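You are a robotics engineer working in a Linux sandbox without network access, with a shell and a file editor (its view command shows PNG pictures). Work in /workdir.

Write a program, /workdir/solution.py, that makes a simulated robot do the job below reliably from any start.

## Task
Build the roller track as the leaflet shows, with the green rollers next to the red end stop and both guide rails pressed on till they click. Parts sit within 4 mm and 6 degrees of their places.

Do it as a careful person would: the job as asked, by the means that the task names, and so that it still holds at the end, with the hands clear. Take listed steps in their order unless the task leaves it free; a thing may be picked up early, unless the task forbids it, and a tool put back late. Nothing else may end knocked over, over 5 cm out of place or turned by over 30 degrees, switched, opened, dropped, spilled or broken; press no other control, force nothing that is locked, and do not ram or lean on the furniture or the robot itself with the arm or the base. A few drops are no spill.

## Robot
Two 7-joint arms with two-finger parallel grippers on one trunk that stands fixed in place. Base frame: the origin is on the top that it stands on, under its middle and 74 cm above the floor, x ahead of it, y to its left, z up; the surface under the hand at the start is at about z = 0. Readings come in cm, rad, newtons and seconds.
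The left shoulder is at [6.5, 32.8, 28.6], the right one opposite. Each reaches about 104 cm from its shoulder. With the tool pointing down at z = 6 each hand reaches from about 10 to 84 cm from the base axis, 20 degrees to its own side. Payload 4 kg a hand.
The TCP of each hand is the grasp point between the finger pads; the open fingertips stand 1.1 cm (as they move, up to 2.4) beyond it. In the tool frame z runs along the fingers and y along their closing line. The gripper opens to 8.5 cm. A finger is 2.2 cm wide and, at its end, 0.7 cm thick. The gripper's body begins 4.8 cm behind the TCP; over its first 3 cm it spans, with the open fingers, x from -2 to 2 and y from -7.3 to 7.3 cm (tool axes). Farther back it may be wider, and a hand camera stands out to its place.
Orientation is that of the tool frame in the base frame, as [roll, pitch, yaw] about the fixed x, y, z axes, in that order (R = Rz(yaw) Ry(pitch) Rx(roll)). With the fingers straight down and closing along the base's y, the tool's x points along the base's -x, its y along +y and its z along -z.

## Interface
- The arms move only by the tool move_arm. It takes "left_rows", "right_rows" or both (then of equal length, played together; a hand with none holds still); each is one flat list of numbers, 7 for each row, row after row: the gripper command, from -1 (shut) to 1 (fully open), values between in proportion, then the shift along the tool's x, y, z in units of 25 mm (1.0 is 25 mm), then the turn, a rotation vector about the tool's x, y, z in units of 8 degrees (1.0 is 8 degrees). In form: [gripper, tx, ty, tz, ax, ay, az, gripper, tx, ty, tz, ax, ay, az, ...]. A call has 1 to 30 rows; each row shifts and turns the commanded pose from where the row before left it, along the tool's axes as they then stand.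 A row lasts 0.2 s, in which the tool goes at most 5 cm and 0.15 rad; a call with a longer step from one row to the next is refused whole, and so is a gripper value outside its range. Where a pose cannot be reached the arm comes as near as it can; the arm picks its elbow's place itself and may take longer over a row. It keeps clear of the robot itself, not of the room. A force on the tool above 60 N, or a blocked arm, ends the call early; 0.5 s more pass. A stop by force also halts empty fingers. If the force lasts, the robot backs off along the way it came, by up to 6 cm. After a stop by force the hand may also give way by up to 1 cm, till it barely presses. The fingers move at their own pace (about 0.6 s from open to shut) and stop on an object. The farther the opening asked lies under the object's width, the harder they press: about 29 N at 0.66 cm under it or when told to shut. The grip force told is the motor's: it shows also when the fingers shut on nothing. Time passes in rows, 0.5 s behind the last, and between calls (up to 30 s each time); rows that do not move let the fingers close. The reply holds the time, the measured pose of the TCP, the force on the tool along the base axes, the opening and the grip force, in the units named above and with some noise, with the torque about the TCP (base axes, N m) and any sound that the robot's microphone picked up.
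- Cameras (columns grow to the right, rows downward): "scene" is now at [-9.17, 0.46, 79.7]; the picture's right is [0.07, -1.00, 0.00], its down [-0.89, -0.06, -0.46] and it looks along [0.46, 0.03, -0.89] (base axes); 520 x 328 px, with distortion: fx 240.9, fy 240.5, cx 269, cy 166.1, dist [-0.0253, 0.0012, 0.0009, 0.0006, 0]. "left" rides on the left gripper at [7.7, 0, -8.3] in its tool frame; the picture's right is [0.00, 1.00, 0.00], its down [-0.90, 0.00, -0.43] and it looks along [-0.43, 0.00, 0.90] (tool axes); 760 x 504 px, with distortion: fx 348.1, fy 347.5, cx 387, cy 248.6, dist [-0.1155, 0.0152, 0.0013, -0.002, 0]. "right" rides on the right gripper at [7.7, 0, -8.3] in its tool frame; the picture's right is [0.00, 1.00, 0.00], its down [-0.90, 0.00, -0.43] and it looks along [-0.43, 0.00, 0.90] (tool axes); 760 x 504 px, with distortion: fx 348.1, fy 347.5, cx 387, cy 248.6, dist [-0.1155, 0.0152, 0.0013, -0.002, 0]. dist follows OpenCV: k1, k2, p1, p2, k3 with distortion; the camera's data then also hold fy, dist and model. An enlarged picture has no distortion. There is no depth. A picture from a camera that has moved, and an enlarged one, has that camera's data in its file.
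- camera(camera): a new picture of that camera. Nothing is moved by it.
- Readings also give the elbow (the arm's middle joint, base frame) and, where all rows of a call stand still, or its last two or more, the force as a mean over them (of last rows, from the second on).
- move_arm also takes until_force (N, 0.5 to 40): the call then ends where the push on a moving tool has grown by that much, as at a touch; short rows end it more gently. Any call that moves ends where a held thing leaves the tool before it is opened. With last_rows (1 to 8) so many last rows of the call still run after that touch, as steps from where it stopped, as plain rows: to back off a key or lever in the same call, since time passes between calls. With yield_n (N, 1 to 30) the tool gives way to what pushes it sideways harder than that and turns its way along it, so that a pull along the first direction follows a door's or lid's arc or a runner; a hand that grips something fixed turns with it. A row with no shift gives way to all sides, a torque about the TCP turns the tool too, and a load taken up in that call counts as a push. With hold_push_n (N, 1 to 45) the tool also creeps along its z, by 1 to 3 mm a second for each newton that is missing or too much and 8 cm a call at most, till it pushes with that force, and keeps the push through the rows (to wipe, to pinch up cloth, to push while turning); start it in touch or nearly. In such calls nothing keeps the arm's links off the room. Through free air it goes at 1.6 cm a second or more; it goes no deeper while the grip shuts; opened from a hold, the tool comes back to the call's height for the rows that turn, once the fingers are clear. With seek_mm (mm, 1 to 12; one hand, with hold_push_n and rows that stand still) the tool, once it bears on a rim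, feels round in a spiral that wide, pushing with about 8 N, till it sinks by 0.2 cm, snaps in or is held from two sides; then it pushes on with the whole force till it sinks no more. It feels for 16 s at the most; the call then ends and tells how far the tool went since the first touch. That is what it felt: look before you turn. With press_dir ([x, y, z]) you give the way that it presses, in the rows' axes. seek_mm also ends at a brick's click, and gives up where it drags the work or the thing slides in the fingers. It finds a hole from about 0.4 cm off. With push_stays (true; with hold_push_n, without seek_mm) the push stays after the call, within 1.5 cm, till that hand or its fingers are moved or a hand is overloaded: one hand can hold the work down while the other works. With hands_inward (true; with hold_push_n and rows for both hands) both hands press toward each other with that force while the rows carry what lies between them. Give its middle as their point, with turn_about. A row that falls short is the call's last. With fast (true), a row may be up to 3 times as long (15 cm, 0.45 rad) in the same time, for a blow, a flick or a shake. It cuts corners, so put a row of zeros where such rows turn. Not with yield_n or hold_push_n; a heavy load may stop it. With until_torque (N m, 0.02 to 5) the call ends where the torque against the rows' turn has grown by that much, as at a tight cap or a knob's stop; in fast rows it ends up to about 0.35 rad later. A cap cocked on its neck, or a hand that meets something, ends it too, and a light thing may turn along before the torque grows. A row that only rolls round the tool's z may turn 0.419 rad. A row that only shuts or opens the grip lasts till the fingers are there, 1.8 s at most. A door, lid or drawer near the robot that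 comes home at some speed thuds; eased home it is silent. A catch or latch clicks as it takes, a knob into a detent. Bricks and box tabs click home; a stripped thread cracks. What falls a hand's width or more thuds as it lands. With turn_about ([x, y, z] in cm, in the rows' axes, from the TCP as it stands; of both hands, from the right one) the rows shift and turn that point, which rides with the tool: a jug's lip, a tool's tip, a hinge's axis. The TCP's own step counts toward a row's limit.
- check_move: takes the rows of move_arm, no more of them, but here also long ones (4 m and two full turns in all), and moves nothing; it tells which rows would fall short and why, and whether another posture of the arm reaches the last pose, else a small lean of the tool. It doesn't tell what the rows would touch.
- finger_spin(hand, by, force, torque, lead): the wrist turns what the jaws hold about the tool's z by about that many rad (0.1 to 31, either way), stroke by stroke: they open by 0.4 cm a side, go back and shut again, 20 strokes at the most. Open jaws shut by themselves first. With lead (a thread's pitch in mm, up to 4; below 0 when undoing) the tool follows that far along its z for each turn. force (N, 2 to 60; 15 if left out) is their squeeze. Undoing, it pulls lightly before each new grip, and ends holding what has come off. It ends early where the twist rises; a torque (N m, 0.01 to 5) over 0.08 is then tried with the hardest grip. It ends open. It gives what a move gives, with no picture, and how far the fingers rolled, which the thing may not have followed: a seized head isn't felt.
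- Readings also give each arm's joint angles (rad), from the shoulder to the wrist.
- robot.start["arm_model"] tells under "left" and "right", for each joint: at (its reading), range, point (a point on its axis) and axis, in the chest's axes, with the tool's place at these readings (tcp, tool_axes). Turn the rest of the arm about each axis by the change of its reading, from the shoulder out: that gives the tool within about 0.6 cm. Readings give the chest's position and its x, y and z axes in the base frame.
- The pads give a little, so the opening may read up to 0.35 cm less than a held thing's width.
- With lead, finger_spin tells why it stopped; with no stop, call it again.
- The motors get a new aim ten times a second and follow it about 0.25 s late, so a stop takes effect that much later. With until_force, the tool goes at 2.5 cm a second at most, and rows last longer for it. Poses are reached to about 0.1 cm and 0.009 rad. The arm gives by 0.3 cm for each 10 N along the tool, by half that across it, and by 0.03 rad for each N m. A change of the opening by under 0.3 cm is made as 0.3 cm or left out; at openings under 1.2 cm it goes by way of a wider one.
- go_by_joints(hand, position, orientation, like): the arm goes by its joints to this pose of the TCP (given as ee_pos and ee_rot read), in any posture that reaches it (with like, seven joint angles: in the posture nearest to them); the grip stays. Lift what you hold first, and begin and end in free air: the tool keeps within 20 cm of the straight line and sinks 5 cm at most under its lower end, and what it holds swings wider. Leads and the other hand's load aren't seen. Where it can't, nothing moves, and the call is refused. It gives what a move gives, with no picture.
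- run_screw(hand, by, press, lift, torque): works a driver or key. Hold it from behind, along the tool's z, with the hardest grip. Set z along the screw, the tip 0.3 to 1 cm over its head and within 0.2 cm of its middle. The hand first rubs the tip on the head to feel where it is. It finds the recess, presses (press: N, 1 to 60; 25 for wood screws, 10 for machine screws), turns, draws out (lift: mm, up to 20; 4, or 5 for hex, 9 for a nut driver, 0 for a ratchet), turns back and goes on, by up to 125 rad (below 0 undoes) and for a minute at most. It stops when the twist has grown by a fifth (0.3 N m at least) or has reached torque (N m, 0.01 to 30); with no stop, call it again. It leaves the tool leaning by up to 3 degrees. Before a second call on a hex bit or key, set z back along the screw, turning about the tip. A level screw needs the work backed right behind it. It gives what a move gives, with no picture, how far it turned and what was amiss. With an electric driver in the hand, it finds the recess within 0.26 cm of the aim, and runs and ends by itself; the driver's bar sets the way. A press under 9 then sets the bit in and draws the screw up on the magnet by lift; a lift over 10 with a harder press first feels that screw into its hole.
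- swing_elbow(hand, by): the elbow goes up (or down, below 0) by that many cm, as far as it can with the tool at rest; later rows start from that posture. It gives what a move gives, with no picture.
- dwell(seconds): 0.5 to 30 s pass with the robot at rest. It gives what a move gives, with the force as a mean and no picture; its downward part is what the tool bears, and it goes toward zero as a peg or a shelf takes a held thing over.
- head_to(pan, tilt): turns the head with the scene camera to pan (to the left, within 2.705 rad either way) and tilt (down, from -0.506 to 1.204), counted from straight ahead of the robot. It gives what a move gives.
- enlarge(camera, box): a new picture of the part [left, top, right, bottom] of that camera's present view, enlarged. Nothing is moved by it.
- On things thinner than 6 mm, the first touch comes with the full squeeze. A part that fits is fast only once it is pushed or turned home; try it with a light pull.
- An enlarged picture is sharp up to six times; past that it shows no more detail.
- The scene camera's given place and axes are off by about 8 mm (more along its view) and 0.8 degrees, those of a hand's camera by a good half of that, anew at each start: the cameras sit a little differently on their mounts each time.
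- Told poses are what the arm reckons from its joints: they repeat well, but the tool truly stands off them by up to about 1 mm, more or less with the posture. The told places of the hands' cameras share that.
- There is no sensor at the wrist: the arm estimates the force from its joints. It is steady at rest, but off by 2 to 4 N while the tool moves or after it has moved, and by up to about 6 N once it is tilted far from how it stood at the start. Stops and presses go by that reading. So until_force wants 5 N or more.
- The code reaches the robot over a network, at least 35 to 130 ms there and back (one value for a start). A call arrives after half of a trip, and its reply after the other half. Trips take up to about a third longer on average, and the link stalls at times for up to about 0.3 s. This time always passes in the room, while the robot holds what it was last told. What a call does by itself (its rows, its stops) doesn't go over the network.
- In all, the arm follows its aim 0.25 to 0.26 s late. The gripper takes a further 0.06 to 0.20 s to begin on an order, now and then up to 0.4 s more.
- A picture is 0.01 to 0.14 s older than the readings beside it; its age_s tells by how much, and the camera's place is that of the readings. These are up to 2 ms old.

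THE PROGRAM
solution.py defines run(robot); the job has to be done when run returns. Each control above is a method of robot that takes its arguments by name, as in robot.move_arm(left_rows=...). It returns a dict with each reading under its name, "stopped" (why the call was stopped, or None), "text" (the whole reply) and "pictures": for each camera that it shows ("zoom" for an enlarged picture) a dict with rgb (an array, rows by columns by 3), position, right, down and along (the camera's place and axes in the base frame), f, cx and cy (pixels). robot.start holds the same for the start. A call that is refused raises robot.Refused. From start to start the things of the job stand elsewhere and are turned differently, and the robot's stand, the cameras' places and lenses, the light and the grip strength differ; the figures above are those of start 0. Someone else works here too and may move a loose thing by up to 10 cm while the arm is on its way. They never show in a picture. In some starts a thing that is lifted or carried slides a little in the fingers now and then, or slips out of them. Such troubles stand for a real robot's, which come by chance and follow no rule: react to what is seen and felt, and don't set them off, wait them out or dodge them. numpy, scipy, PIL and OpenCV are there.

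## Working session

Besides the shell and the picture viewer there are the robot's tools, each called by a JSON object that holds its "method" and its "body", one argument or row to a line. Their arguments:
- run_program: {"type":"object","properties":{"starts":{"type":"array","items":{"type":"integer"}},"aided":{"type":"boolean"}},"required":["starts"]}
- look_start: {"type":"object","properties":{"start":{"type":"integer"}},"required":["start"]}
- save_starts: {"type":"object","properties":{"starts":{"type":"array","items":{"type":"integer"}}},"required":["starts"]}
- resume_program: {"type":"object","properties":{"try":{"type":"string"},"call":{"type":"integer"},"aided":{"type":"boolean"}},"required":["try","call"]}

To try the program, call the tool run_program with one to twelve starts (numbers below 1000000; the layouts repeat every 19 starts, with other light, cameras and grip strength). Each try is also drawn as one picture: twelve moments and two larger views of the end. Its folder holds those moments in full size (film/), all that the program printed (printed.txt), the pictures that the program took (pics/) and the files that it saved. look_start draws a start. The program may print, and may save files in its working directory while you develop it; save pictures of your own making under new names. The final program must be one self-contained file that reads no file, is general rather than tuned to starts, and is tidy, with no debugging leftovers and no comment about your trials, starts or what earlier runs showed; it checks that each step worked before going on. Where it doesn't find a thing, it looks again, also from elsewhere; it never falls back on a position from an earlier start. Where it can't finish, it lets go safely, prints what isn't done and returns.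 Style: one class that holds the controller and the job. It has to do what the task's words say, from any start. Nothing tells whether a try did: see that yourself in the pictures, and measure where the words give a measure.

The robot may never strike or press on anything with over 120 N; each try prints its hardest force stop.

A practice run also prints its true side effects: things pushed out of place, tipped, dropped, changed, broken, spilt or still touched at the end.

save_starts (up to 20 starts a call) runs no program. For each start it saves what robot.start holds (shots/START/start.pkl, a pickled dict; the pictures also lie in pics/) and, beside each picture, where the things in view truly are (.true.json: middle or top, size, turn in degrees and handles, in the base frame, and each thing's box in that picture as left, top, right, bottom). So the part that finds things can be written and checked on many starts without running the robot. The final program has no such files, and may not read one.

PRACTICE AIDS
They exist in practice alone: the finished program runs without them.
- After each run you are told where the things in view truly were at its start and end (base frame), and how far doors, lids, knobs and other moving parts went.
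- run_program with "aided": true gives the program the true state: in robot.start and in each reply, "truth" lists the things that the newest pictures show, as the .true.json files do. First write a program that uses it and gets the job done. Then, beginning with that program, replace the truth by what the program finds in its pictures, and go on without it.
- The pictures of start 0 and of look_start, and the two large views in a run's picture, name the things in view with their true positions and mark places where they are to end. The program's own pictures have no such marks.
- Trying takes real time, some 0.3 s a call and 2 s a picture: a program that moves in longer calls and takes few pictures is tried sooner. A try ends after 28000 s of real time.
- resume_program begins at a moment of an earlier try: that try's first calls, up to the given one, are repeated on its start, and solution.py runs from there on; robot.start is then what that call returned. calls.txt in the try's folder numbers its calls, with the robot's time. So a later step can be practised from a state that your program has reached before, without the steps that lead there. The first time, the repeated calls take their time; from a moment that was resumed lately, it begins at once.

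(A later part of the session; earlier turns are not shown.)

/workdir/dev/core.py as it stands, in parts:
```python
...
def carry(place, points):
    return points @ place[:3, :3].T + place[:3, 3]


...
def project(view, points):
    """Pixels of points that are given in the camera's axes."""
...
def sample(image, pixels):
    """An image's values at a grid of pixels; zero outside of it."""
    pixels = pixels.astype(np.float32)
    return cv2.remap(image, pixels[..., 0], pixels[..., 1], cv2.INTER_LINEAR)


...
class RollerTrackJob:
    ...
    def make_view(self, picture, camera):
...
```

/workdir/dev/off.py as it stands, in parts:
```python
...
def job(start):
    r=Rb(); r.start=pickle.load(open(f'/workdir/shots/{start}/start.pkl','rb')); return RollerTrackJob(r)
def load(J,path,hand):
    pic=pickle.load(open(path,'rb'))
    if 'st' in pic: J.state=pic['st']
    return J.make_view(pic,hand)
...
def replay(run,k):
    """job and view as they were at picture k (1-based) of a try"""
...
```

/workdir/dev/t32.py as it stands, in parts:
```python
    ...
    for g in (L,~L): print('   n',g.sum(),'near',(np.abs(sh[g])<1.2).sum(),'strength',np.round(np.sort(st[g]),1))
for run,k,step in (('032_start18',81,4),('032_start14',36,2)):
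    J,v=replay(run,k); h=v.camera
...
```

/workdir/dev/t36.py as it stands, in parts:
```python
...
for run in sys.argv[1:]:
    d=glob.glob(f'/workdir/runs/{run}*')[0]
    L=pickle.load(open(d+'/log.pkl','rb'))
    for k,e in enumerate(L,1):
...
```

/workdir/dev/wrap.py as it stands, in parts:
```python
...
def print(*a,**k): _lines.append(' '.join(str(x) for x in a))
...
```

```bash
cd /workdir; ls runs/033_start21/pics | head -30; sed -n 1,75p runs/033_start26/log.txt | grep -v go_by_joints | cut -c1-220; python3 - <<'E'
import cv2,glob,numpy as np
fs=sorted(glob.glob('/workdir/runs/033_start21/pics/*scene.png'))
ims=[cv2.imread(f) for f in fs[:4]]
cv2.imwrite('/tmp/a.png',np.vstack([np.hstack(ims[:2]),np.hstack(ims[2:4])]))
E
```

```text
000_left.json
000_left.png
000_right.json
000_right.png
000_scene.json
000_scene.png
015_scene.json
015_scene.png
017_scene.json
017_scene.png
019_scene.json
019_scene.png
021_scene.json
021_scene.png
023_scene.json
023_scene.png
025_scene.json
025_scene.png
027_scene.json
027_scene.png
029_scene.json
029_scene.png
  [1] t=1.9 swing_elbow left (51.10 42.48 32.84 | -0.0 -0.1 0.0) F[-0.3, 0.0, -0.5] o=8.5 g=0.1 j=[3, 21, 23, 77, -8, 82, -160] left hand out of reach, approached as far as the arm can: row 1
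  [3] t=17.7 swing_elbow right (37.47 -3.36 28.12 | -0.0 -0.0 0.0) F[0.0, -0.1, 0.0] o=8.5 g=0.1 j=[38, 18, -6, 88, 2, 72, 134] right hand out of reach, approached as far as the arm can: row 1
  [11] PIC 1 left (32.78 14.41 22.14 | 0.2 -0.1 35.1)
  [13] PIC 2 left (32.81 14.39 15.20 | 0.1 -0.1 35.1)
  [15] PIC 3 left (32.85 14.41 15.16 | 0.2 0.0 124.8)
  [17] PIC 4 left (32.80 14.41 15.16 | 0.2 -0.1 -145.3)
  [19] PIC 5 left (32.77 14.42 22.20 | 0.2 -0.1 -145.3)
CAL left (-0.10 0.31 -0.18 | 0.3 -0.0 0.0) (32.52 15.00 1.20 | 0.1 -0.0 -0.4)
  [26] PIC 6 right (32.82 14.43 22.17 | 0.1 0.2 -9.4)
  [28] PIC 7 right (32.77 14.37 15.19 | 0.1 0.2 -9.4)
  [30] PIC 8 right (32.80 14.38 15.22 | 0.0 0.0 -99.1)
  [32] PIC 9 right (32.82 14.44 15.19 | 0.1 -0.1 171.1)
  [34] PIC 10 right (32.83 14.37 22.16 | 0.1 0.0 170.6)
CAL right (-0.57 -0.15 0.91 | 0.3 0.1 0.2) (32.46 14.97 1.20 | 0.1 -0.0 -0.0)
STEP 0 steel t 81.6
  [39] PIC 11 scene 
  SURVEY (np.float64(34.49999999999905),) {}
  [42] PIC 12 left (26.99 31.44 21.01 | -0.3 -0.0 90.1)
  [44] PIC 13 left (39.05 37.53 20.98 | -0.0 0.1 90.2)
      steel (44.23 22.11 2.60 | -0.0 -0.0 179.6) share 0.47 col 0.64 NO
      green (38.54 35.02 2.61 | -0.0 0.0 89.6) share 0.69 col 1.00 ok
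      misfit 20.08 -1.95
      misfit 34.89 -1.96
      misfit 20.69 -1.95
      misfit 35.25 -1.96
      stop (26.53 35.04 3.74 | 0.1 0.1 89.7) share 0.85 col 1.00 ok
      misfit 28.60 -2.95
      misfit 33.87 -2.96
    loose [('green', '(38.54 35.02 2.61 | 0.0 0.0 89.6)'), ('stop', '(26.53 35.04 3.74 | 0.1 0.1 89.7)')]
  SURVEY (np.float64(34.49999999999905),) {}
  [46] PIC 14 left (26.96 31.47 21.05 | -0.3 0.0 90.2)
  [48] PIC 15 left (38.99 37.50 20.99 | -0.0 0.1 90.2)
      steel (43.78 22.07 2.60 | -0.0 0.0 175.2) share 0.40 col 0.55 NO
      green (38.50 35.01 2.60 | -0.0 0.0 89.6) share 0.79 col 1.00 ok
      misfit 20.07 -1.96
      misfit 34.89 -1.96
      misfit 20.69 -1.96
      misfit 35.24 -1.96
      stop (26.50 35.03 3.75 | 0.1 0.1 89.7) share 0.97 col 1.00 ok
      misfit 28.61 -2.94
      misfit 33.87 -2.95
    loose [('green', '(38.50 35.01 2.60 | 0.0 0.0 89.6)'), ('stop', '(26.50 35.03 3.75 | 0.1 0.1 89.7)')]
  SURVEY (np.float64(-29.10000000000035),) {}
```

View /tmp/a.png

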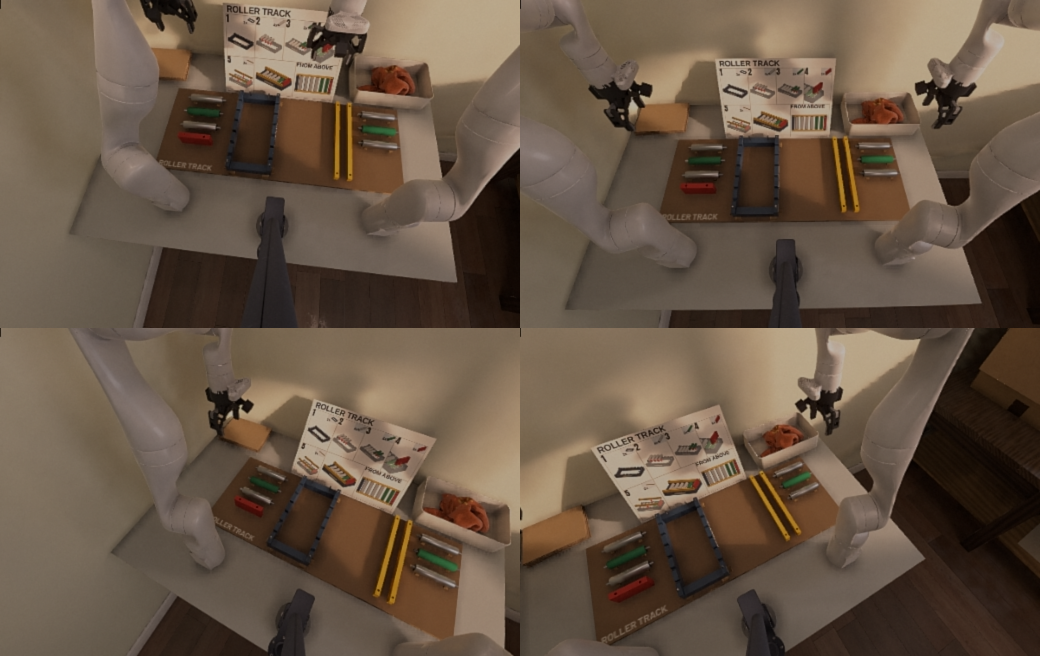

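```bash
cd /workdir; grep -v "go_by_joints\|misfit" runs/033_start26/log.txt | sed -n 36,100p | cut -c1-200; cd dev; cat > t37.py <<'E'
from off import *
rows=[]
for k in (11,12,13,16):
    J,v=replay('033_start26',k)
    im=cv2.resize(v.image.astype(np.uint8)[...,::-1],(570,378)); m=cv2.resize((np.dstack([v.colour['frame'],v.colour['green'],v.colour['steel']])*255).astype(np.uint8),(570,378))
    rows.append(np.vstack([im,m]))
    logs=np.log(v.image+8); a,b=logs[...,0]-logs[...,1],logs[...,2]-logs[...,1]
    brown = (a > 0.14) & (a < 0.45) & (b > -0.55) & (b < -0.14) & (logs[..., 1] > 4)
    print(k,brown.mean(),np.median(a[brown]),np.median(b[brown]))
cv2.imwrite('/tmp/a.png',np.hstack(rows[:3]))
E
OMP_NUM_THREADS=1 python3 t37.py
```

```text
      green (38.48 -29.55 2.58 | 0.0 -0.0 89.9) share 0.79 col 1.00 ok
      rail (33.46 -18.92 2.34 | 0.2 0.1 0.0) share 0.99 col 1.00 ok
      rail (33.46 -14.54 2.31 | 0.0 0.0 0.0) share 0.96 col 1.00 ok
    loose [('green', '(38.50 35.01 2.60 | 0.0 0.0 89.6)'), ('stop', '(26.50 35.03 3.75 | 0.1 0.1 89.7)'), ('steel', '(32.47 -29.55 2.58 | 0.0 0.0 90.0)'), ('steel', '(44.60 -33.72 2.60 | 0.0 0.1 90.0)
  SURVEY (np.float64(-59.40000000000006),) {}
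  [57] PIC 18 right (26.99 -48.02 20.97 | -0.0 0.1 -90.1)
  [59] PIC 19 right (39.00 -41.98 21.01 | -0.1 -0.2 -90.2)
    loose [('green', '(38.50 35.01 2.60 | 0.0 0.0 89.6)'), ('stop', '(26.50 35.03 3.75 | 0.1 0.1 89.7)'), ('steel', '(32.47 -29.55 2.58 | 0.0 0.0 90.0)'), ('steel', '(44.60 -33.72 2.60 | 0.0 0.1 90.0)
  SURVEY (36,) {'fallen': 'steel'}
  [63] PIC 20 left (26.94 32.94 21.05 | -0.3 -0.0 90.1)
  [65] PIC 21 left (39.03 39.04 20.95 | -0.0 0.1 90.2)
      steel (43.07 17.07 6.09 | -0.2 -3.6 48.6) share 0.56 col 0.36 ok
      steel (22.69 21.62 7.55 | -0.4 -33.4 9.6) share 0.53 col 0.71 NO
      steel (31.26 21.58 5.81 | 0.4 1.2 -0.6) share 0.51 col 0.65 NO
      steel (24.34 21.86 8.11 | -0.2 10.0 -1.0) share 0.49 col 0.84 NO
      steel (41.41 15.80 7.44 | -1.0 -4.4 60.2) share 0.48 col 0.33 NO
      steel (31.30 21.75 7.49 | 0.5 6.5 -1.1) share 0.48 col 0.81 NO
      steel (49.02 17.10 6.03 | -0.5 -27.1 138.6) share 0.47 col 0.00 NO
      steel (51.63 26.33 7.03 | 0.0 -8.1 4.5) share 0.45 col 0.03 NO
      steel (29.68 21.74 7.33 | -0.1 -7.0 0.2) share 0.45 col 0.89 NO
      steel (46.16 19.31 8.06 | -0.9 -8.9 132.9) share 0.44 col 0.30 NO
      steel (26.27 21.20 5.71 | -0.3 -18.3 6.5) share 0.43 col 0.59 NO
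      steel (40.29 21.60 8.44 | 0.6 -20.0 172.8) share 0.43 col 0.68 NO
      steel (23.40 21.58 6.43 | 0.2 -6.7 -3.2) share 0.43 col 0.62 NO
      steel (40.10 21.18 5.70 | 2.5 31.0 -178.6) share 0.42 col 0.58 NO
      steel (51.40 16.81 3.61 | -0.6 -25.4 141.3) share 0.42 col 0.00 NO
      steel (50.38 17.77 4.18 | 0.9 0.2 128.3) share 0.42 col 0.26 NO
      steel (51.16 52.85 7.32 | -2.0 -32.5 97.3) share 0.41 col 0.00 NO
      steel (24.80 21.24 6.03 | -1.0 45.8 -6.0) share 0.41 col 0.52 NO
      steel (51.09 52.11 7.19 | -0.6 -11.9 87.8) share 0.40 col 0.00 NO
      green (38.52 35.02 2.62 | -0.0 0.0 89.6) share 0.67 col 1.00 ok
      stop (26.51 35.03 3.76 | 0.1 0.0 89.6) share 0.86 col 1.00 ok
    loose [('steel', '(32.47 -29.55 2.58 | 0.0 0.0 90.0)'), ('steel', '(44.60 -33.72 2.60 | 0.0 0.1 90.0)'), ('green', '(38.48 -29.55 2.58 | -0.0 -0.0 89.9)'), ('rail', '(33.46 -18.92 2.34 | 0.2 0.1 0
  SURVEY (22,) {'fallen': 'steel'}
  [68] PIC 22 left (26.97 19.00 20.97 | -0.2 0.0 90.1)
  [70] PIC 23 left (39.04 25.04 20.96 | 0.1 0.3 90.1)
      steel (46.77 14.93 4.78 | 0.9 -1.2 90.2) share 0.66 col 0.67 ok
      steel (45.78 14.88 6.14 | -0.0 1.1 88.9) share 0.64 col 0.98 ok
    loose [('steel', '(32.47 -29.55 2.58 | 0.0 0.0 90.0)'), ('steel', '(44.60 -33.72 2.60 | 0.0 0.1 90.0)'), ('green', '(38.48 -29.55 2.58 | -0.0 -0.0 89.9)'), ('rail', '(33.46 -18.92 2.34 | 0.2 0.1 0
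  take right steel (46.77 14.93 4.78 | 25.0 1.2 -89.8) grip (0.00 0.00 1.50 | 0.0 -0.0 0.0) open 4.199999999999999 cost -30.9 
  [77] t=229.0 move_arm right (42.94 14.76 12.89 | 24.7 1.2 -89.9) F[0.9, 0.0, 1.3] o=8.5 g=0.1 j=[63, 41, 0, 85, 30, 44, 6]
  [79] PIC 24 right (42.97 14.75 12.98 | 25.2 1.2 -89.9)
      steel (46.79 16.58 4.77 | 25.0 1.2 -89.4) share 0.64 col 0.40 ok
  [81] t=235.5 move_arm right (46.19 16.54 6.14 | 25.2 1.2 -89.4) F[0.4, 2.8, 0.1] o=4.25 g=0.0 j=[62, 50, 2, 81, 32, 38, 5]
  [82] PIC 25 right (46.19 16.54 6.14 | 25.2 1.2 -89.4)
      steel (46.80 16.66 4.76 | 25.0 1.2 -89.7) share 0.56 col 0.52 ok
Setback: the steel roller is not in the fingers
STEP 0 steel t 240.7
  SURVEY (np.float64(16.7),) {'fallen': 'steel'}
  [94] PIC 26 left (26.98 13.73 20.99 | -0.0 0.0 90.0)
  [96] PIC 27 left (38.99 19.73 21.00 | 0.1 0.1 90.1)
      steel (46.46 14.90 2.61 | 0.0 0.0 89.5) share 0.66 col 1.00 ok
      steel (46.70 14.56 5.66 | 0.8 -12.0 92.8) share 0.59 col 0.63 ok
    loose [('steel', '(32.47 -29.55 2.58 | 0.0 0.0 90.0)'), ('steel', '(44.60 -33.72 2.60 | 0.0 0.1 90.0)'), ('green', '(38.48 -29.55 2.58 | -0.0 -0.0 89.9)'), ('rail', '(33.46 -18.92 2.34 | 0.2 0.1 0
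  take right steel (46.70 14.56 5.66 | -0.0 12.0 -87.2) grip (0.00 0.00 1.50 | 0.0 -0.0 0.0) open 4.199999999999999 cost -47.8 
  [103] t=299.6 move_arm right (46.78 12.74 14.46 | -0.2 11.8 -87.1) F[-0.3, 2.1, 2.4] o=1.09 g=0.1 j=[44, 43, 1, 73, -12, 55, 55]
  [105] PIC 28 right (46.78 12.73 14.46 | -0.2 11.8 -87.1)
      steel (46.53 15.03 5.67 | -0.0 12.0 -88.6) share 0.52 col 0.19 NO
Setback: the steel roller is not where it was
STEP 0 steel t 302.0
  SURVEY (np.float64(12.73),) {'fallen': 'steel'}
  [115] PIC 29 left (27.00 9.75 21.02 | -0.0 0.0 90.1)
  [117] PIC 30 left (39.01 15.80 20.96 | 0.1 0.1 90.1)
      steel (46.96 14.82 4.77 | -0.0 -1.3 90.1) share 0.68 col 0.72 ok
      steel (46.59 14.80 6.14 | -0.0 -1.2 89.9) share 0.58 col 0.64 ok
11 0.18791627579737336 0.27079916 -0.3311925
12 0.6174159356725146 0.17663002 -0.21240377
13 0.6208724937343358 0.1705575 -0.2564907
16 0.24753550543024228 0.27083588 -0.30596614
```

View /tmp/a.png

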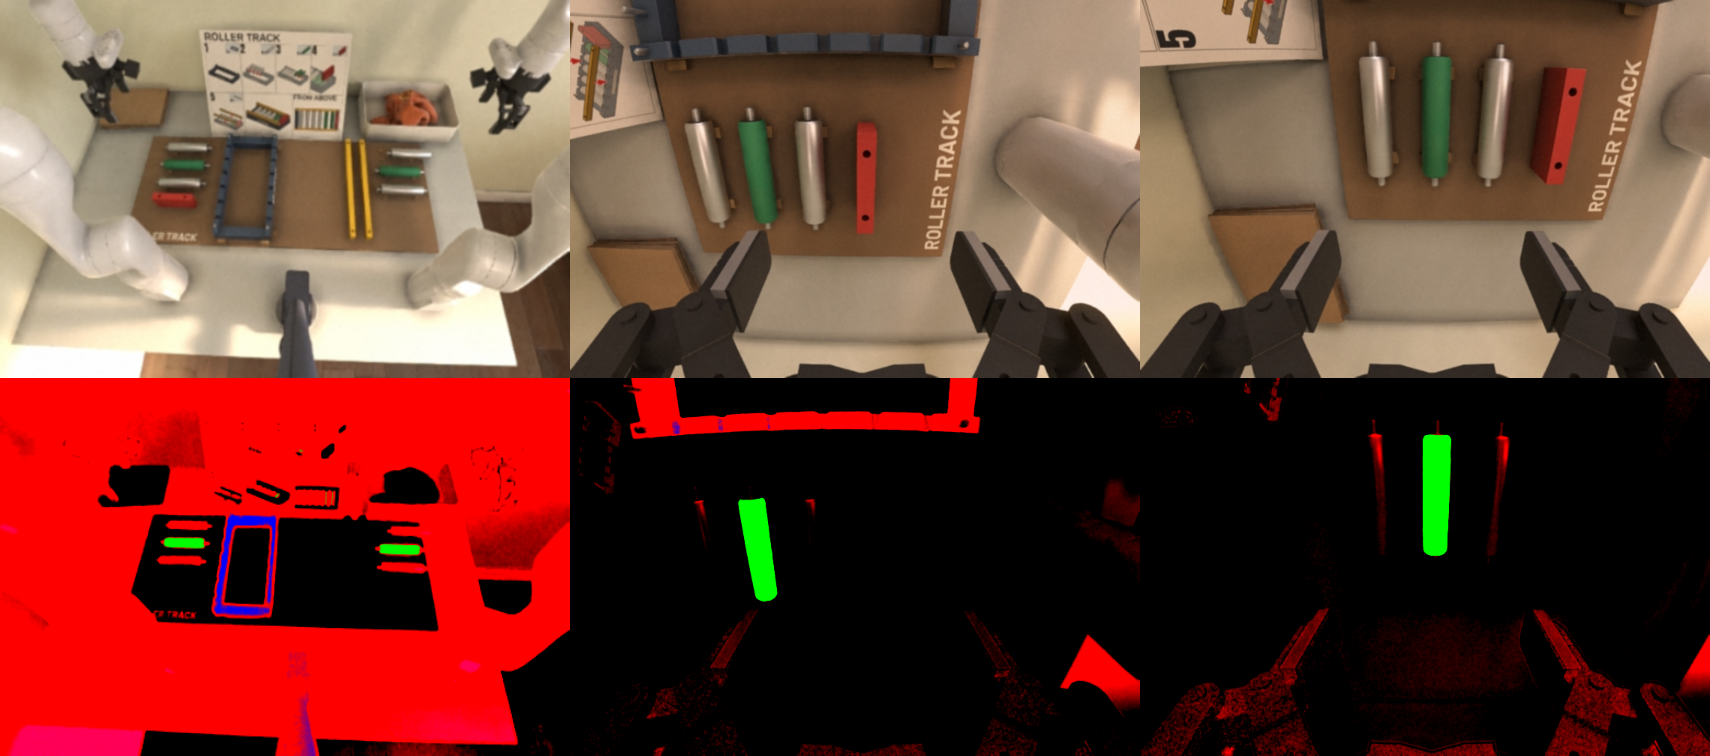

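{"method": "save_starts", "body": {
  "starts": [19,20,21,22,23,24,25,26,27,28,29,30,31,32,33,34,35,36,37,38]
}}

```text
shots/19: start.pkl, pics/000_scene.true.json, pics/000_right.true.json, pics/000_left.true.json
shots/20: start.pkl, pics/000_scene.true.json, pics/000_right.true.json, pics/000_left.true.json
shots/21: start.pkl, pics/000_scene.true.json, pics/000_right.true.json, pics/000_left.true.json
shots/22: start.pkl, pics/000_scene.true.json, pics/000_right.true.json, pics/000_left.true.json
shots/23: start.pkl, pics/000_scene.true.json, pics/000_right.true.json, pics/000_left.true.json
shots/24: start.pkl, pics/000_scene.true.json, pics/000_right.true.json, pics/000_left.true.json
shots/25: start.pkl, pics/000_scene.true.json, pics/000_right.true.json, pics/000_left.true.json
shots/26: start.pkl, pics/000_scene.true.json, pics/000_right.true.json, pics/000_left.true.json
shots/27: start.pkl, pics/000_scene.true.json, pics/000_right.true.json, pics/000_left.true.json
shots/28: start.pkl, pics/000_scene.true.json, pics/000_right.true.json, pics/000_left.true.json
shots/29: start.pkl, pics/000_scene.true.json, pics/000_right.true.json, pics/000_left.true.json
shots/30: start.pkl, pics/000_scene.true.json, pics/000_right.true.json, pics/000_left.true.json
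shots/31: start.pkl, pics/000_scene.true.json, pics/000_right.true.json, pics/000_left.true.json
shots/32: start.pkl, pics/000_scene.true.json, pics/000_right.true.json, pics/000_left.true.json
shots/33: start.pkl, pics/000_scene.true.json, pics/000_right.true.json, pics/000_left.true.json
shots/34: start.pkl, pics/000_scene.true.json, pics/000_right.true.json, pics/000_left.true.json
shots/35: start.pkl, pics/000_scene.true.json, pics/000_right.true.json, pics/000_left.true.json
shots/36: start.pkl, pics/000_scene.true.json, pics/000_right.true.json, pics/000_left.true.json
shots/37: start.pkl, pics/000_scene.true.json, pics/000_right.true.json, pics/000_left.true.json
shots/38: start.pkl, pics/000_scene.true.json, pics/000_right.true.json, pics/000_left.true.json
```

{"method": "save_starts", "body": {
  "starts": [39,40,41,42,43,44,45,46,47,48,49,50,51,52,53,54,55,56,57,58]
}}

```text
shots/39: start.pkl, pics/000_scene.true.json, pics/000_right.true.json, pics/000_left.true.json
shots/40: start.pkl, pics/000_scene.true.json, pics/000_right.true.json, pics/000_left.true.json
shots/41: start.pkl, pics/000_scene.true.json, pics/000_right.true.json, pics/000_left.true.json
shots/42: start.pkl, pics/000_scene.true.json, pics/000_right.true.json, pics/000_left.true.json
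shots/43: start.pkl, pics/000_scene.true.json, pics/000_right.true.json, pics/000_left.true.json
shots/44: start.pkl, pics/000_scene.true.json, pics/000_right.true.json, pics/000_left.true.json
shots/45: start.pkl, pics/000_scene.true.json, pics/000_right.true.json, pics/000_left.true.json
shots/46: start.pkl, pics/000_scene.true.json, pics/000_right.true.json, pics/000_left.true.json
shots/47: start.pkl, pics/000_scene.true.json, pics/000_right.true.json, pics/000_left.true.json
shots/48: start.pkl, pics/000_scene.true.json, pics/000_right.true.json, pics/000_left.true.json
shots/49: start.pkl, pics/000_scene.true.json, pics/000_right.true.json, pics/000_left.true.json
shots/50: start.pkl, pics/000_scene.true.json, pics/000_right.true.json, pics/000_left.true.json
shots/51: start.pkl, pics/000_scene.true.json, pics/000_right.true.json, pics/000_left.true.json
shots/52: start.pkl, pics/000_scene.true.json, pics/000_right.true.json, pics/000_left.true.json
shots/53: start.pkl, pics/000_scene.true.json, pics/000_right.true.json, pics/000_left.true.json
shots/54: start.pkl, pics/000_scene.true.json, pics/000_right.true.json, pics/000_left.true.json
shots/55: start.pkl, pics/000_scene.true.json, pics/000_right.true.json, pics/000_left.true.json
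shots/56: start.pkl, pics/000_scene.true.json, pics/000_right.true.json, pics/000_left.true.json
shots/57: start.pkl, pics/000_scene.true.json, pics/000_right.true.json, pics/000_left.true.json
shots/58: start.pkl, pics/000_scene.true.json, pics/000_right.true.json, pics/000_left.true.json
```

{"method": "save_starts", "body": {
  "starts": [59,60,61,62,63,64,65,66,67,68,69,70,71,72,73,74,75,76,77,78]
}}

```text
shots/59: start.pkl, pics/000_scene.true.json, pics/000_right.true.json, pics/000_left.true.json
shots/60: start.pkl, pics/000_scene.true.json, pics/000_right.true.json, pics/000_left.true.json
shots/61: start.pkl, pics/000_scene.true.json, pics/000_right.true.json, pics/000_left.true.json
shots/62: start.pkl, pics/000_scene.true.json, pics/000_right.true.json, pics/000_left.true.json
shots/63: start.pkl, pics/000_scene.true.json, pics/000_right.true.json, pics/000_left.true.json
shots/64: start.pkl, pics/000_scene.true.json, pics/000_right.true.json, pics/000_left.true.json
shots/65: start.pkl, pics/000_scene.true.json, pics/000_right.true.json, pics/000_left.true.json
shots/66: start.pkl, pics/000_scene.true.json, pics/000_right.true.json, pics/000_left.true.json
shots/67: start.pkl, pics/000_scene.true.json, pics/000_right.true.json, pics/000_left.true.json
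shots/68: start.pkl, pics/000_scene.true.json, pics/000_right.true.json, pics/000_left.true.json
shots/69: start.pkl, pics/000_scene.true.json, pics/000_right.true.json, pics/000_left.true.json
shots/70: start.pkl, pics/000_scene.true.json, pics/000_right.true.json, pics/000_left.true.json
shots/71: start.pkl, pics/000_scene.true.json, pics/000_right.true.json, pics/000_left.true.json
shots/72: start.pkl, pics/000_scene.true.json, pics/000_right.true.json, pics/000_left.true.json
shots/73: start.pkl, pics/000_scene.true.json, pics/000_right.true.json, pics/000_left.true.json
shots/74: start.pkl, pics/000_scene.true.json, pics/000_right.true.json, pics/000_left.true.json
shots/75: start.pkl, pics/000_scene.true.json, pics/000_right.true.json, pics/000_left.true.json
shots/76: start.pkl, pics/000_scene.true.json, pics/000_right.true.json, pics/000_left.true.json
shots/77: start.pkl, pics/000_scene.true.json, pics/000_right.true.json, pics/000_left.true.json
shots/78: start.pkl, pics/000_scene.true.json, pics/000_right.true.json, pics/000_left.true.json
```

```bash
cd /workdir; ls shots | sort -n | tr '\n' ' '; ls shots/21 shots/21/pics; python3 -c "
import json;d=json.load(open([f for f in __import__('glob').glob('/workdir/shots/21/pics/*scene*true.json')][0]));print(json.dumps(d)[:900])"
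```

```text
0 1 2 3 4 5 6 7 8 9 10 11 12 13 14 15 16 17 18 19 20 21 22 23 24 25 26 27 28 29 30 31 32 33 34 35 36 37 38 39 40 41 42 43 44 45 46 47 48 49 50 51 52 53 54 55 56 57 58 59 60 61 62 63 64 65 66 67 68 69 70 71 72 73 74 75 76 77 78 shots/21:
pics
start.pkl

shots/21/pics:
000_left.json
000_left.png
000_left.true.json
000_right.json
000_right.png
000_right.true.json
000_scene.json
000_scene.png
000_scene.true.json
{"time_s": 0.0, "things": [{"name": "steel roller", "centre": [32.5, 30.0, 2.6], "size": [2.7, 14.8, 2.7], "yaw": 0.0, "tilt": 0, "foot_top_z": [1.2, 3.9], "box": [180, 120, 220, 132]}, {"name": "steel roller", "centre": [44.5, 30.0, 2.6], "size": [2.7, 14.8, 2.7], "yaw": 0.0, "tilt": 0, "foot_top_z": [1.2, 3.9], "box": [188, 93, 227, 104]}, {"name": "steel roller", "centre": [32.5, -34.5, 2.6], "size": [2.7, 14.8, 2.7], "yaw": 0.0, "tilt": 0, "foot_top_z": [1.2, 3.9], "box": [357, 139, 400, 151]}, {"name": "steel roller", "centre": [44.5, -34.5, 2.6], "size": [2.7, 14.8, 2.7], "yaw": 0.0, "tilt": 0, "foot_top_z": [1.2, 3.9], "box": [357, 111, 398, 122]}, {"name": "green brake roller", "centre": [38.5, 30.0, 2.6], "size": [2.7, 14.8, 2.7], "yaw": 0.0, "tilt": 0, "foot_top_z": [1.2, 3.9], "box": [184, 106, 224, 118]}, {"name": "green brake roller", "centre": [38.5, -34.5, 2.6], "size": [2
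```

```bash
cd /workdir/dev; export OMP_NUM_THREADS=1; cat > t38.py <<'E'
from off import *
def truth(s):
    T=json.load(open(f'/workdir/shots/{s}/pics/000_scene.true.json'))['things']
    return T
def chroma(v,pts):
    px=project(v,carry(inv(v.pose),np.array(pts,float))[None]); ok=sample(v.clear,px)[0]>0.9
    c=np.log(sample(v.image,px)[0][ok]+8)
    return np.c_[c[:,0]-c[:,1],c[:,2]-c[:,1],c[:,1]]
if __name__=='__main__':
  rows=[];lay=[]
  for s in range(79):
    J=job(s); T=truth(s); f=[t for t in T if 'frame' in t['name']][0]; c=np.array(f['centre']); lay.append((s,*c[:2],f['yaw']))
    pts=[(c[0]+x,c[1]+y,1.2) for x in np.arange(-10,11,2) for y in (-2,0,2,-12,-14,-16,-18,-20,-22)]
    r=[s]
    for cam in ('scene','left','right'):
        v=J.make_view(J.robot.start['pictures'][cam],cam); q=chroma(v,pts)
        r+=list(np.median(q,0)) if len(q)>20 else [np.nan]*3
    rows.append(r)
  R=np.array(rows); np.set_printoptions(precision=2,suppress=True,linewidth=150)
  print(sorted(set(l[1:] for l in lay)))
  for i,cam in enumerate(('scene','left','right')):
    q=R[:,1+3*i:4+3*i]; print(cam,np.isfinite(q[:,0]).sum(),'min',np.nanmin(q,0),'med',np.nanmedian(q,0),'max',np.nanmax(q,0))
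  ims=[cv2.resize(cv2.imread(f'/workdir/shots/{s}/pics/000_scene.png')[20:240,90:450],(216,132)) for s in range(15,79)]
  cv2.imwrite('/tmp/a.png',np.vstack([np.hstack(ims[i:i+8]) for i in range(0,64,8)]))
E
python3 t38.py
```

```text
[(np.float64(32.5), np.float64(10.0), 0.0), (np.float64(32.5), np.float64(15.0), 0.0)]
scene 79 min [ 0.13 -0.42  4.22] med [ 0.26 -0.31  4.61] max [ 0.38 -0.23  4.98]
left 68 min [ 0.13 -0.39  4.23] med [ 0.24 -0.28  4.66] max [ 0.33 -0.15  5.04]
right 79 min [ 0.16 -0.41  4.33] med [ 0.25 -0.31  4.66] max [ 0.34 -0.2   5.08]
```

View /tmp/a.png

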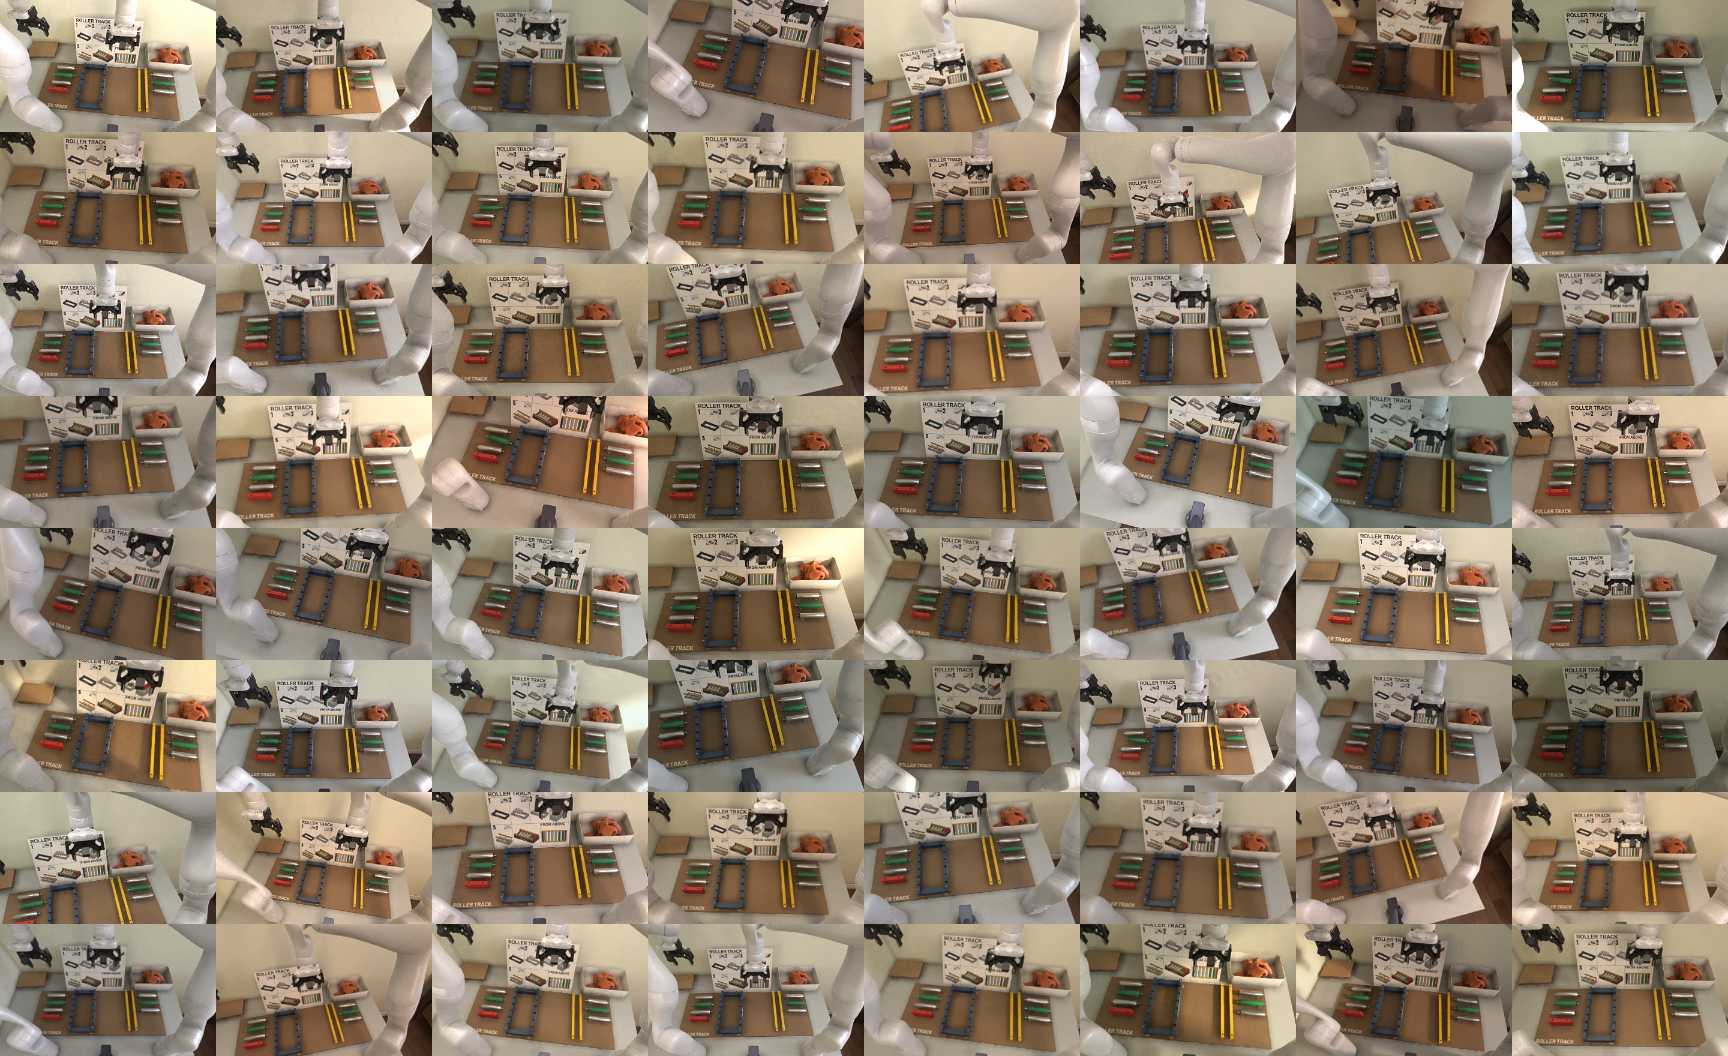

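```bash
cd /workdir/dev; export OMP_NUM_THREADS=1; cat > t39.py <<'E'
from t38 import *
np.set_printoptions(precision=2,suppress=True,linewidth=170)
for run in ('033_start26','033_start22','033_start27','032_start14','032_start16','033_start28'):
    L=pickle.load(open(glob.glob(f'/workdir/runs/{run}*')[0]+'/log.pkl','rb'))
    fy=10 if '27' in run else 15
    out={'left':[],'right':[]}
    for k,e in enumerate(L,1):
        if e['camera']=='scene' or (k>19 and k%4): continue
        J,v=replay(run,k)
        pts=[(x,y+fy-15,1.2) for x in np.arange(18,48,1.) for y in np.arange(-37,47,1.)]
        q=chroma(v,pts)
        if len(q)<30: continue
        m=np.median(q,0)
        out[e['camera']].append(np.r_[m,np.median(np.log(v.image[...,1]+8))])
    for c,o in out.items():
        o=np.array(o); print(run,c,'a',o[:,0]); print('                b',o[:,1]); print('                G',o[:,2])
E
python3 t39.py
```

```text
033_start26 left a [0.35 0.35 0.34 0.34 0.34 0.34 0.35 0.34 0.34 0.34 0.34 0.34]
                b [-0.37 -0.37 -0.35 -0.34 -0.35 -0.39 -0.39 -0.39 -0.39 -0.39 -0.38 -0.37]
                G [4.34 4.37 4.37 4.42 4.43 4.29 4.32 4.36 4.4  4.35 4.38 4.29]
033_start26 right a [0.27 0.27 0.26 0.26 0.27 0.26 0.27 0.27 0.26 0.26 0.26 0.26 0.26 0.26]
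                b [-0.32 -0.31 -0.29 -0.29 -0.3  -0.31 -0.32 -0.3  -0.3  -0.3  -0.28 -0.27 -0.28 -0.28]
                G [4.25 4.36 4.41 4.37 4.42 4.5  4.58 4.64 4.61 4.38 4.43 4.34 4.46 4.41]
033_start22 left a [0.22 0.22 0.22 0.22 0.21 0.24 0.24 0.23 0.21 0.04 0.24 0.25 0.04]
                b [-0.33 -0.32 -0.3  -0.29 -0.3  -0.35 -0.35 -0.33 -0.25 -0.13 -0.36 -0.37 -0.24]
                G [4.19 4.22 4.22 4.25 4.32 4.27 4.4  4.21 4.15 4.3  4.33 4.22 4.28]
033_start22 right a [0.25 0.24 0.23 0.24 0.25 0.23 0.24 0.23 0.16 0.23 0.24 0.24 0.24 0.24 0.23 0.03 0.27 0.24 0.24 0.24 0.24 0.21]
                b [-0.37 -0.35 -0.33 -0.33 -0.35 -0.32 -0.34 -0.32 -0.32 -0.32 -0.33 -0.33 -0.34 -0.33 -0.33 -0.2  -0.4  -0.39 -0.33 -0.33 -0.33 -0.27]
                G [4.23 4.32 4.27 4.34 4.37 4.64 4.51 4.59 4.26 4.7  4.26 4.25 4.44 4.22 4.52 4.37 4.56 4.53 4.59 4.59 4.71 4.7 ]
033_start27 left a [0.32 0.32 0.31 0.31 0.31 0.32 0.32 0.3  0.3  0.33 0.31 0.33 0.09 0.32 0.32]
                b [-0.33 -0.33 -0.31 -0.31 -0.32 -0.33 -0.34 -0.34 -0.29 -0.35 -0.3  -0.36 -0.27 -0.34 -0.34]
                G [4.53 4.58 4.51 4.55 4.64 4.58 4.57 4.45 4.55 4.56 4.52 4.46 4.51 4.67 4.68]
033_start27 right a [0.22 0.22 0.21 0.21 0.21 0.21 0.21 0.2  0.21 0.19 0.21 0.04 0.23 0.22 0.21 0.22]
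                b [-0.29 -0.29 -0.26 -0.28 -0.29 -0.28 -0.29 -0.27 -0.27 -0.25 -0.29 -0.22 -0.32 -0.3  -0.3  -0.3 ]
                G [4.48 4.59 4.56 4.49 4.64 4.73 4.75 4.77 4.65 4.57 4.78 4.55 4.65 4.63 4.71 4.8 ]
032_start14 left a [0.26 0.26 0.25 0.26 0.26 0.26 0.26 0.26 0.24 0.27 0.07 0.27 0.23]
                b [-0.31 -0.31 -0.3  -0.3  -0.3  -0.32 -0.32 -0.31 -0.25 -0.32 -0.11 -0.34 -0.28]
                G [4.45 4.57 4.44 4.5  4.56 4.44 4.59 4.48 4.48 4.59 4.52 4.41 4.7 ]
032_start14 right a [ 0.21  0.2   0.2   0.19  0.2   0.19  0.19  0.17  0.13  0.17  0.18  0.18  0.19  0.17 -0.01  0.21  0.18  0.2   0.21  0.2   0.2 ]
                b [-0.29 -0.29 -0.27 -0.27 -0.28 -0.27 -0.27 -0.26 -0.24 -0.26 -0.26 -0.26 -0.27 -0.25 -0.25 -0.31 -0.29 -0.29 -0.3  -0.29 -0.29]
                G [4.5  4.47 4.57 4.59 4.59 4.8  4.74 4.81 4.57 4.78 4.58 4.59 4.74 4.5  4.62 4.71 4.74 4.79 4.7  4.76 4.75]
032_start16 left a [0.3  0.3  0.29 0.29 0.29 0.29 0.29 0.29 0.28 0.09 0.3  0.09]
                b [-0.36 -0.35 -0.34 -0.32 -0.33 -0.34 -0.34 -0.31 -0.31 -0.12 -0.35 -0.33]
                G [4.57 4.65 4.61 4.63 4.55 4.54 4.54 4.41 4.62 4.72 4.5  4.74]
032_start16 right a [0.29 0.28 0.26 0.27 0.28 0.29 0.29 0.27 0.17 0.27 0.25 0.25 0.29 0.24 0.28 0.28 0.01 0.28 0.27 0.29 0.28 0.28 0.25]
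                b [-0.34 -0.33 -0.31 -0.31 -0.33 -0.36 -0.37 -0.35 -0.34 -0.35 -0.3  -0.3  -0.35 -0.3  -0.36 -0.35 -0.22 -0.33 -0.34 -0.38 -0.34 -0.35 -0.28]
                G [4.58 4.58 4.69 4.64 4.59 5.02 5.08 5.11 4.99 5.13 4.6  4.58 5.09 4.5  5.21 5.19 4.73 4.72 4.69 5.05 4.68 5.13 5.25]
033_start28 left a [0.24 0.24 0.24 0.24 0.23 0.24 0.24 0.24 0.23 0.03 0.25 0.04 0.25]
                b [-0.3  -0.3  -0.28 -0.27 -0.27 -0.31 -0.31 -0.3  -0.26 -0.09 -0.33 -0.26 -0.33]
                G [4.51 4.46 4.38 4.46 4.62 4.45 4.63 4.44 4.47 4.54 4.39 4.52 4.57]
033_start28 right a [0.27 0.27 0.24 0.26 0.26 0.26 0.26 0.25 0.22 0.25 0.27 0.26 0.26 0.26 0.25 0.05 0.28 0.25 0.27 0.26 0.27 0.24]
                b [-0.3  -0.3  -0.25 -0.27 -0.29 -0.29 -0.3  -0.29 -0.27 -0.29 -0.3  -0.29 -0.31 -0.3  -0.3  -0.2  -0.33 -0.31 -0.31 -0.3  -0.3  -0.27]
                G [4.57 4.47 4.53 4.59 4.61 4.72 4.73 4.75 4.66 4.7  4.49 4.57 4.69 4.43 4.78 4.63 4.7  4.73 4.75 4.71 4.68 4.8 ]
```

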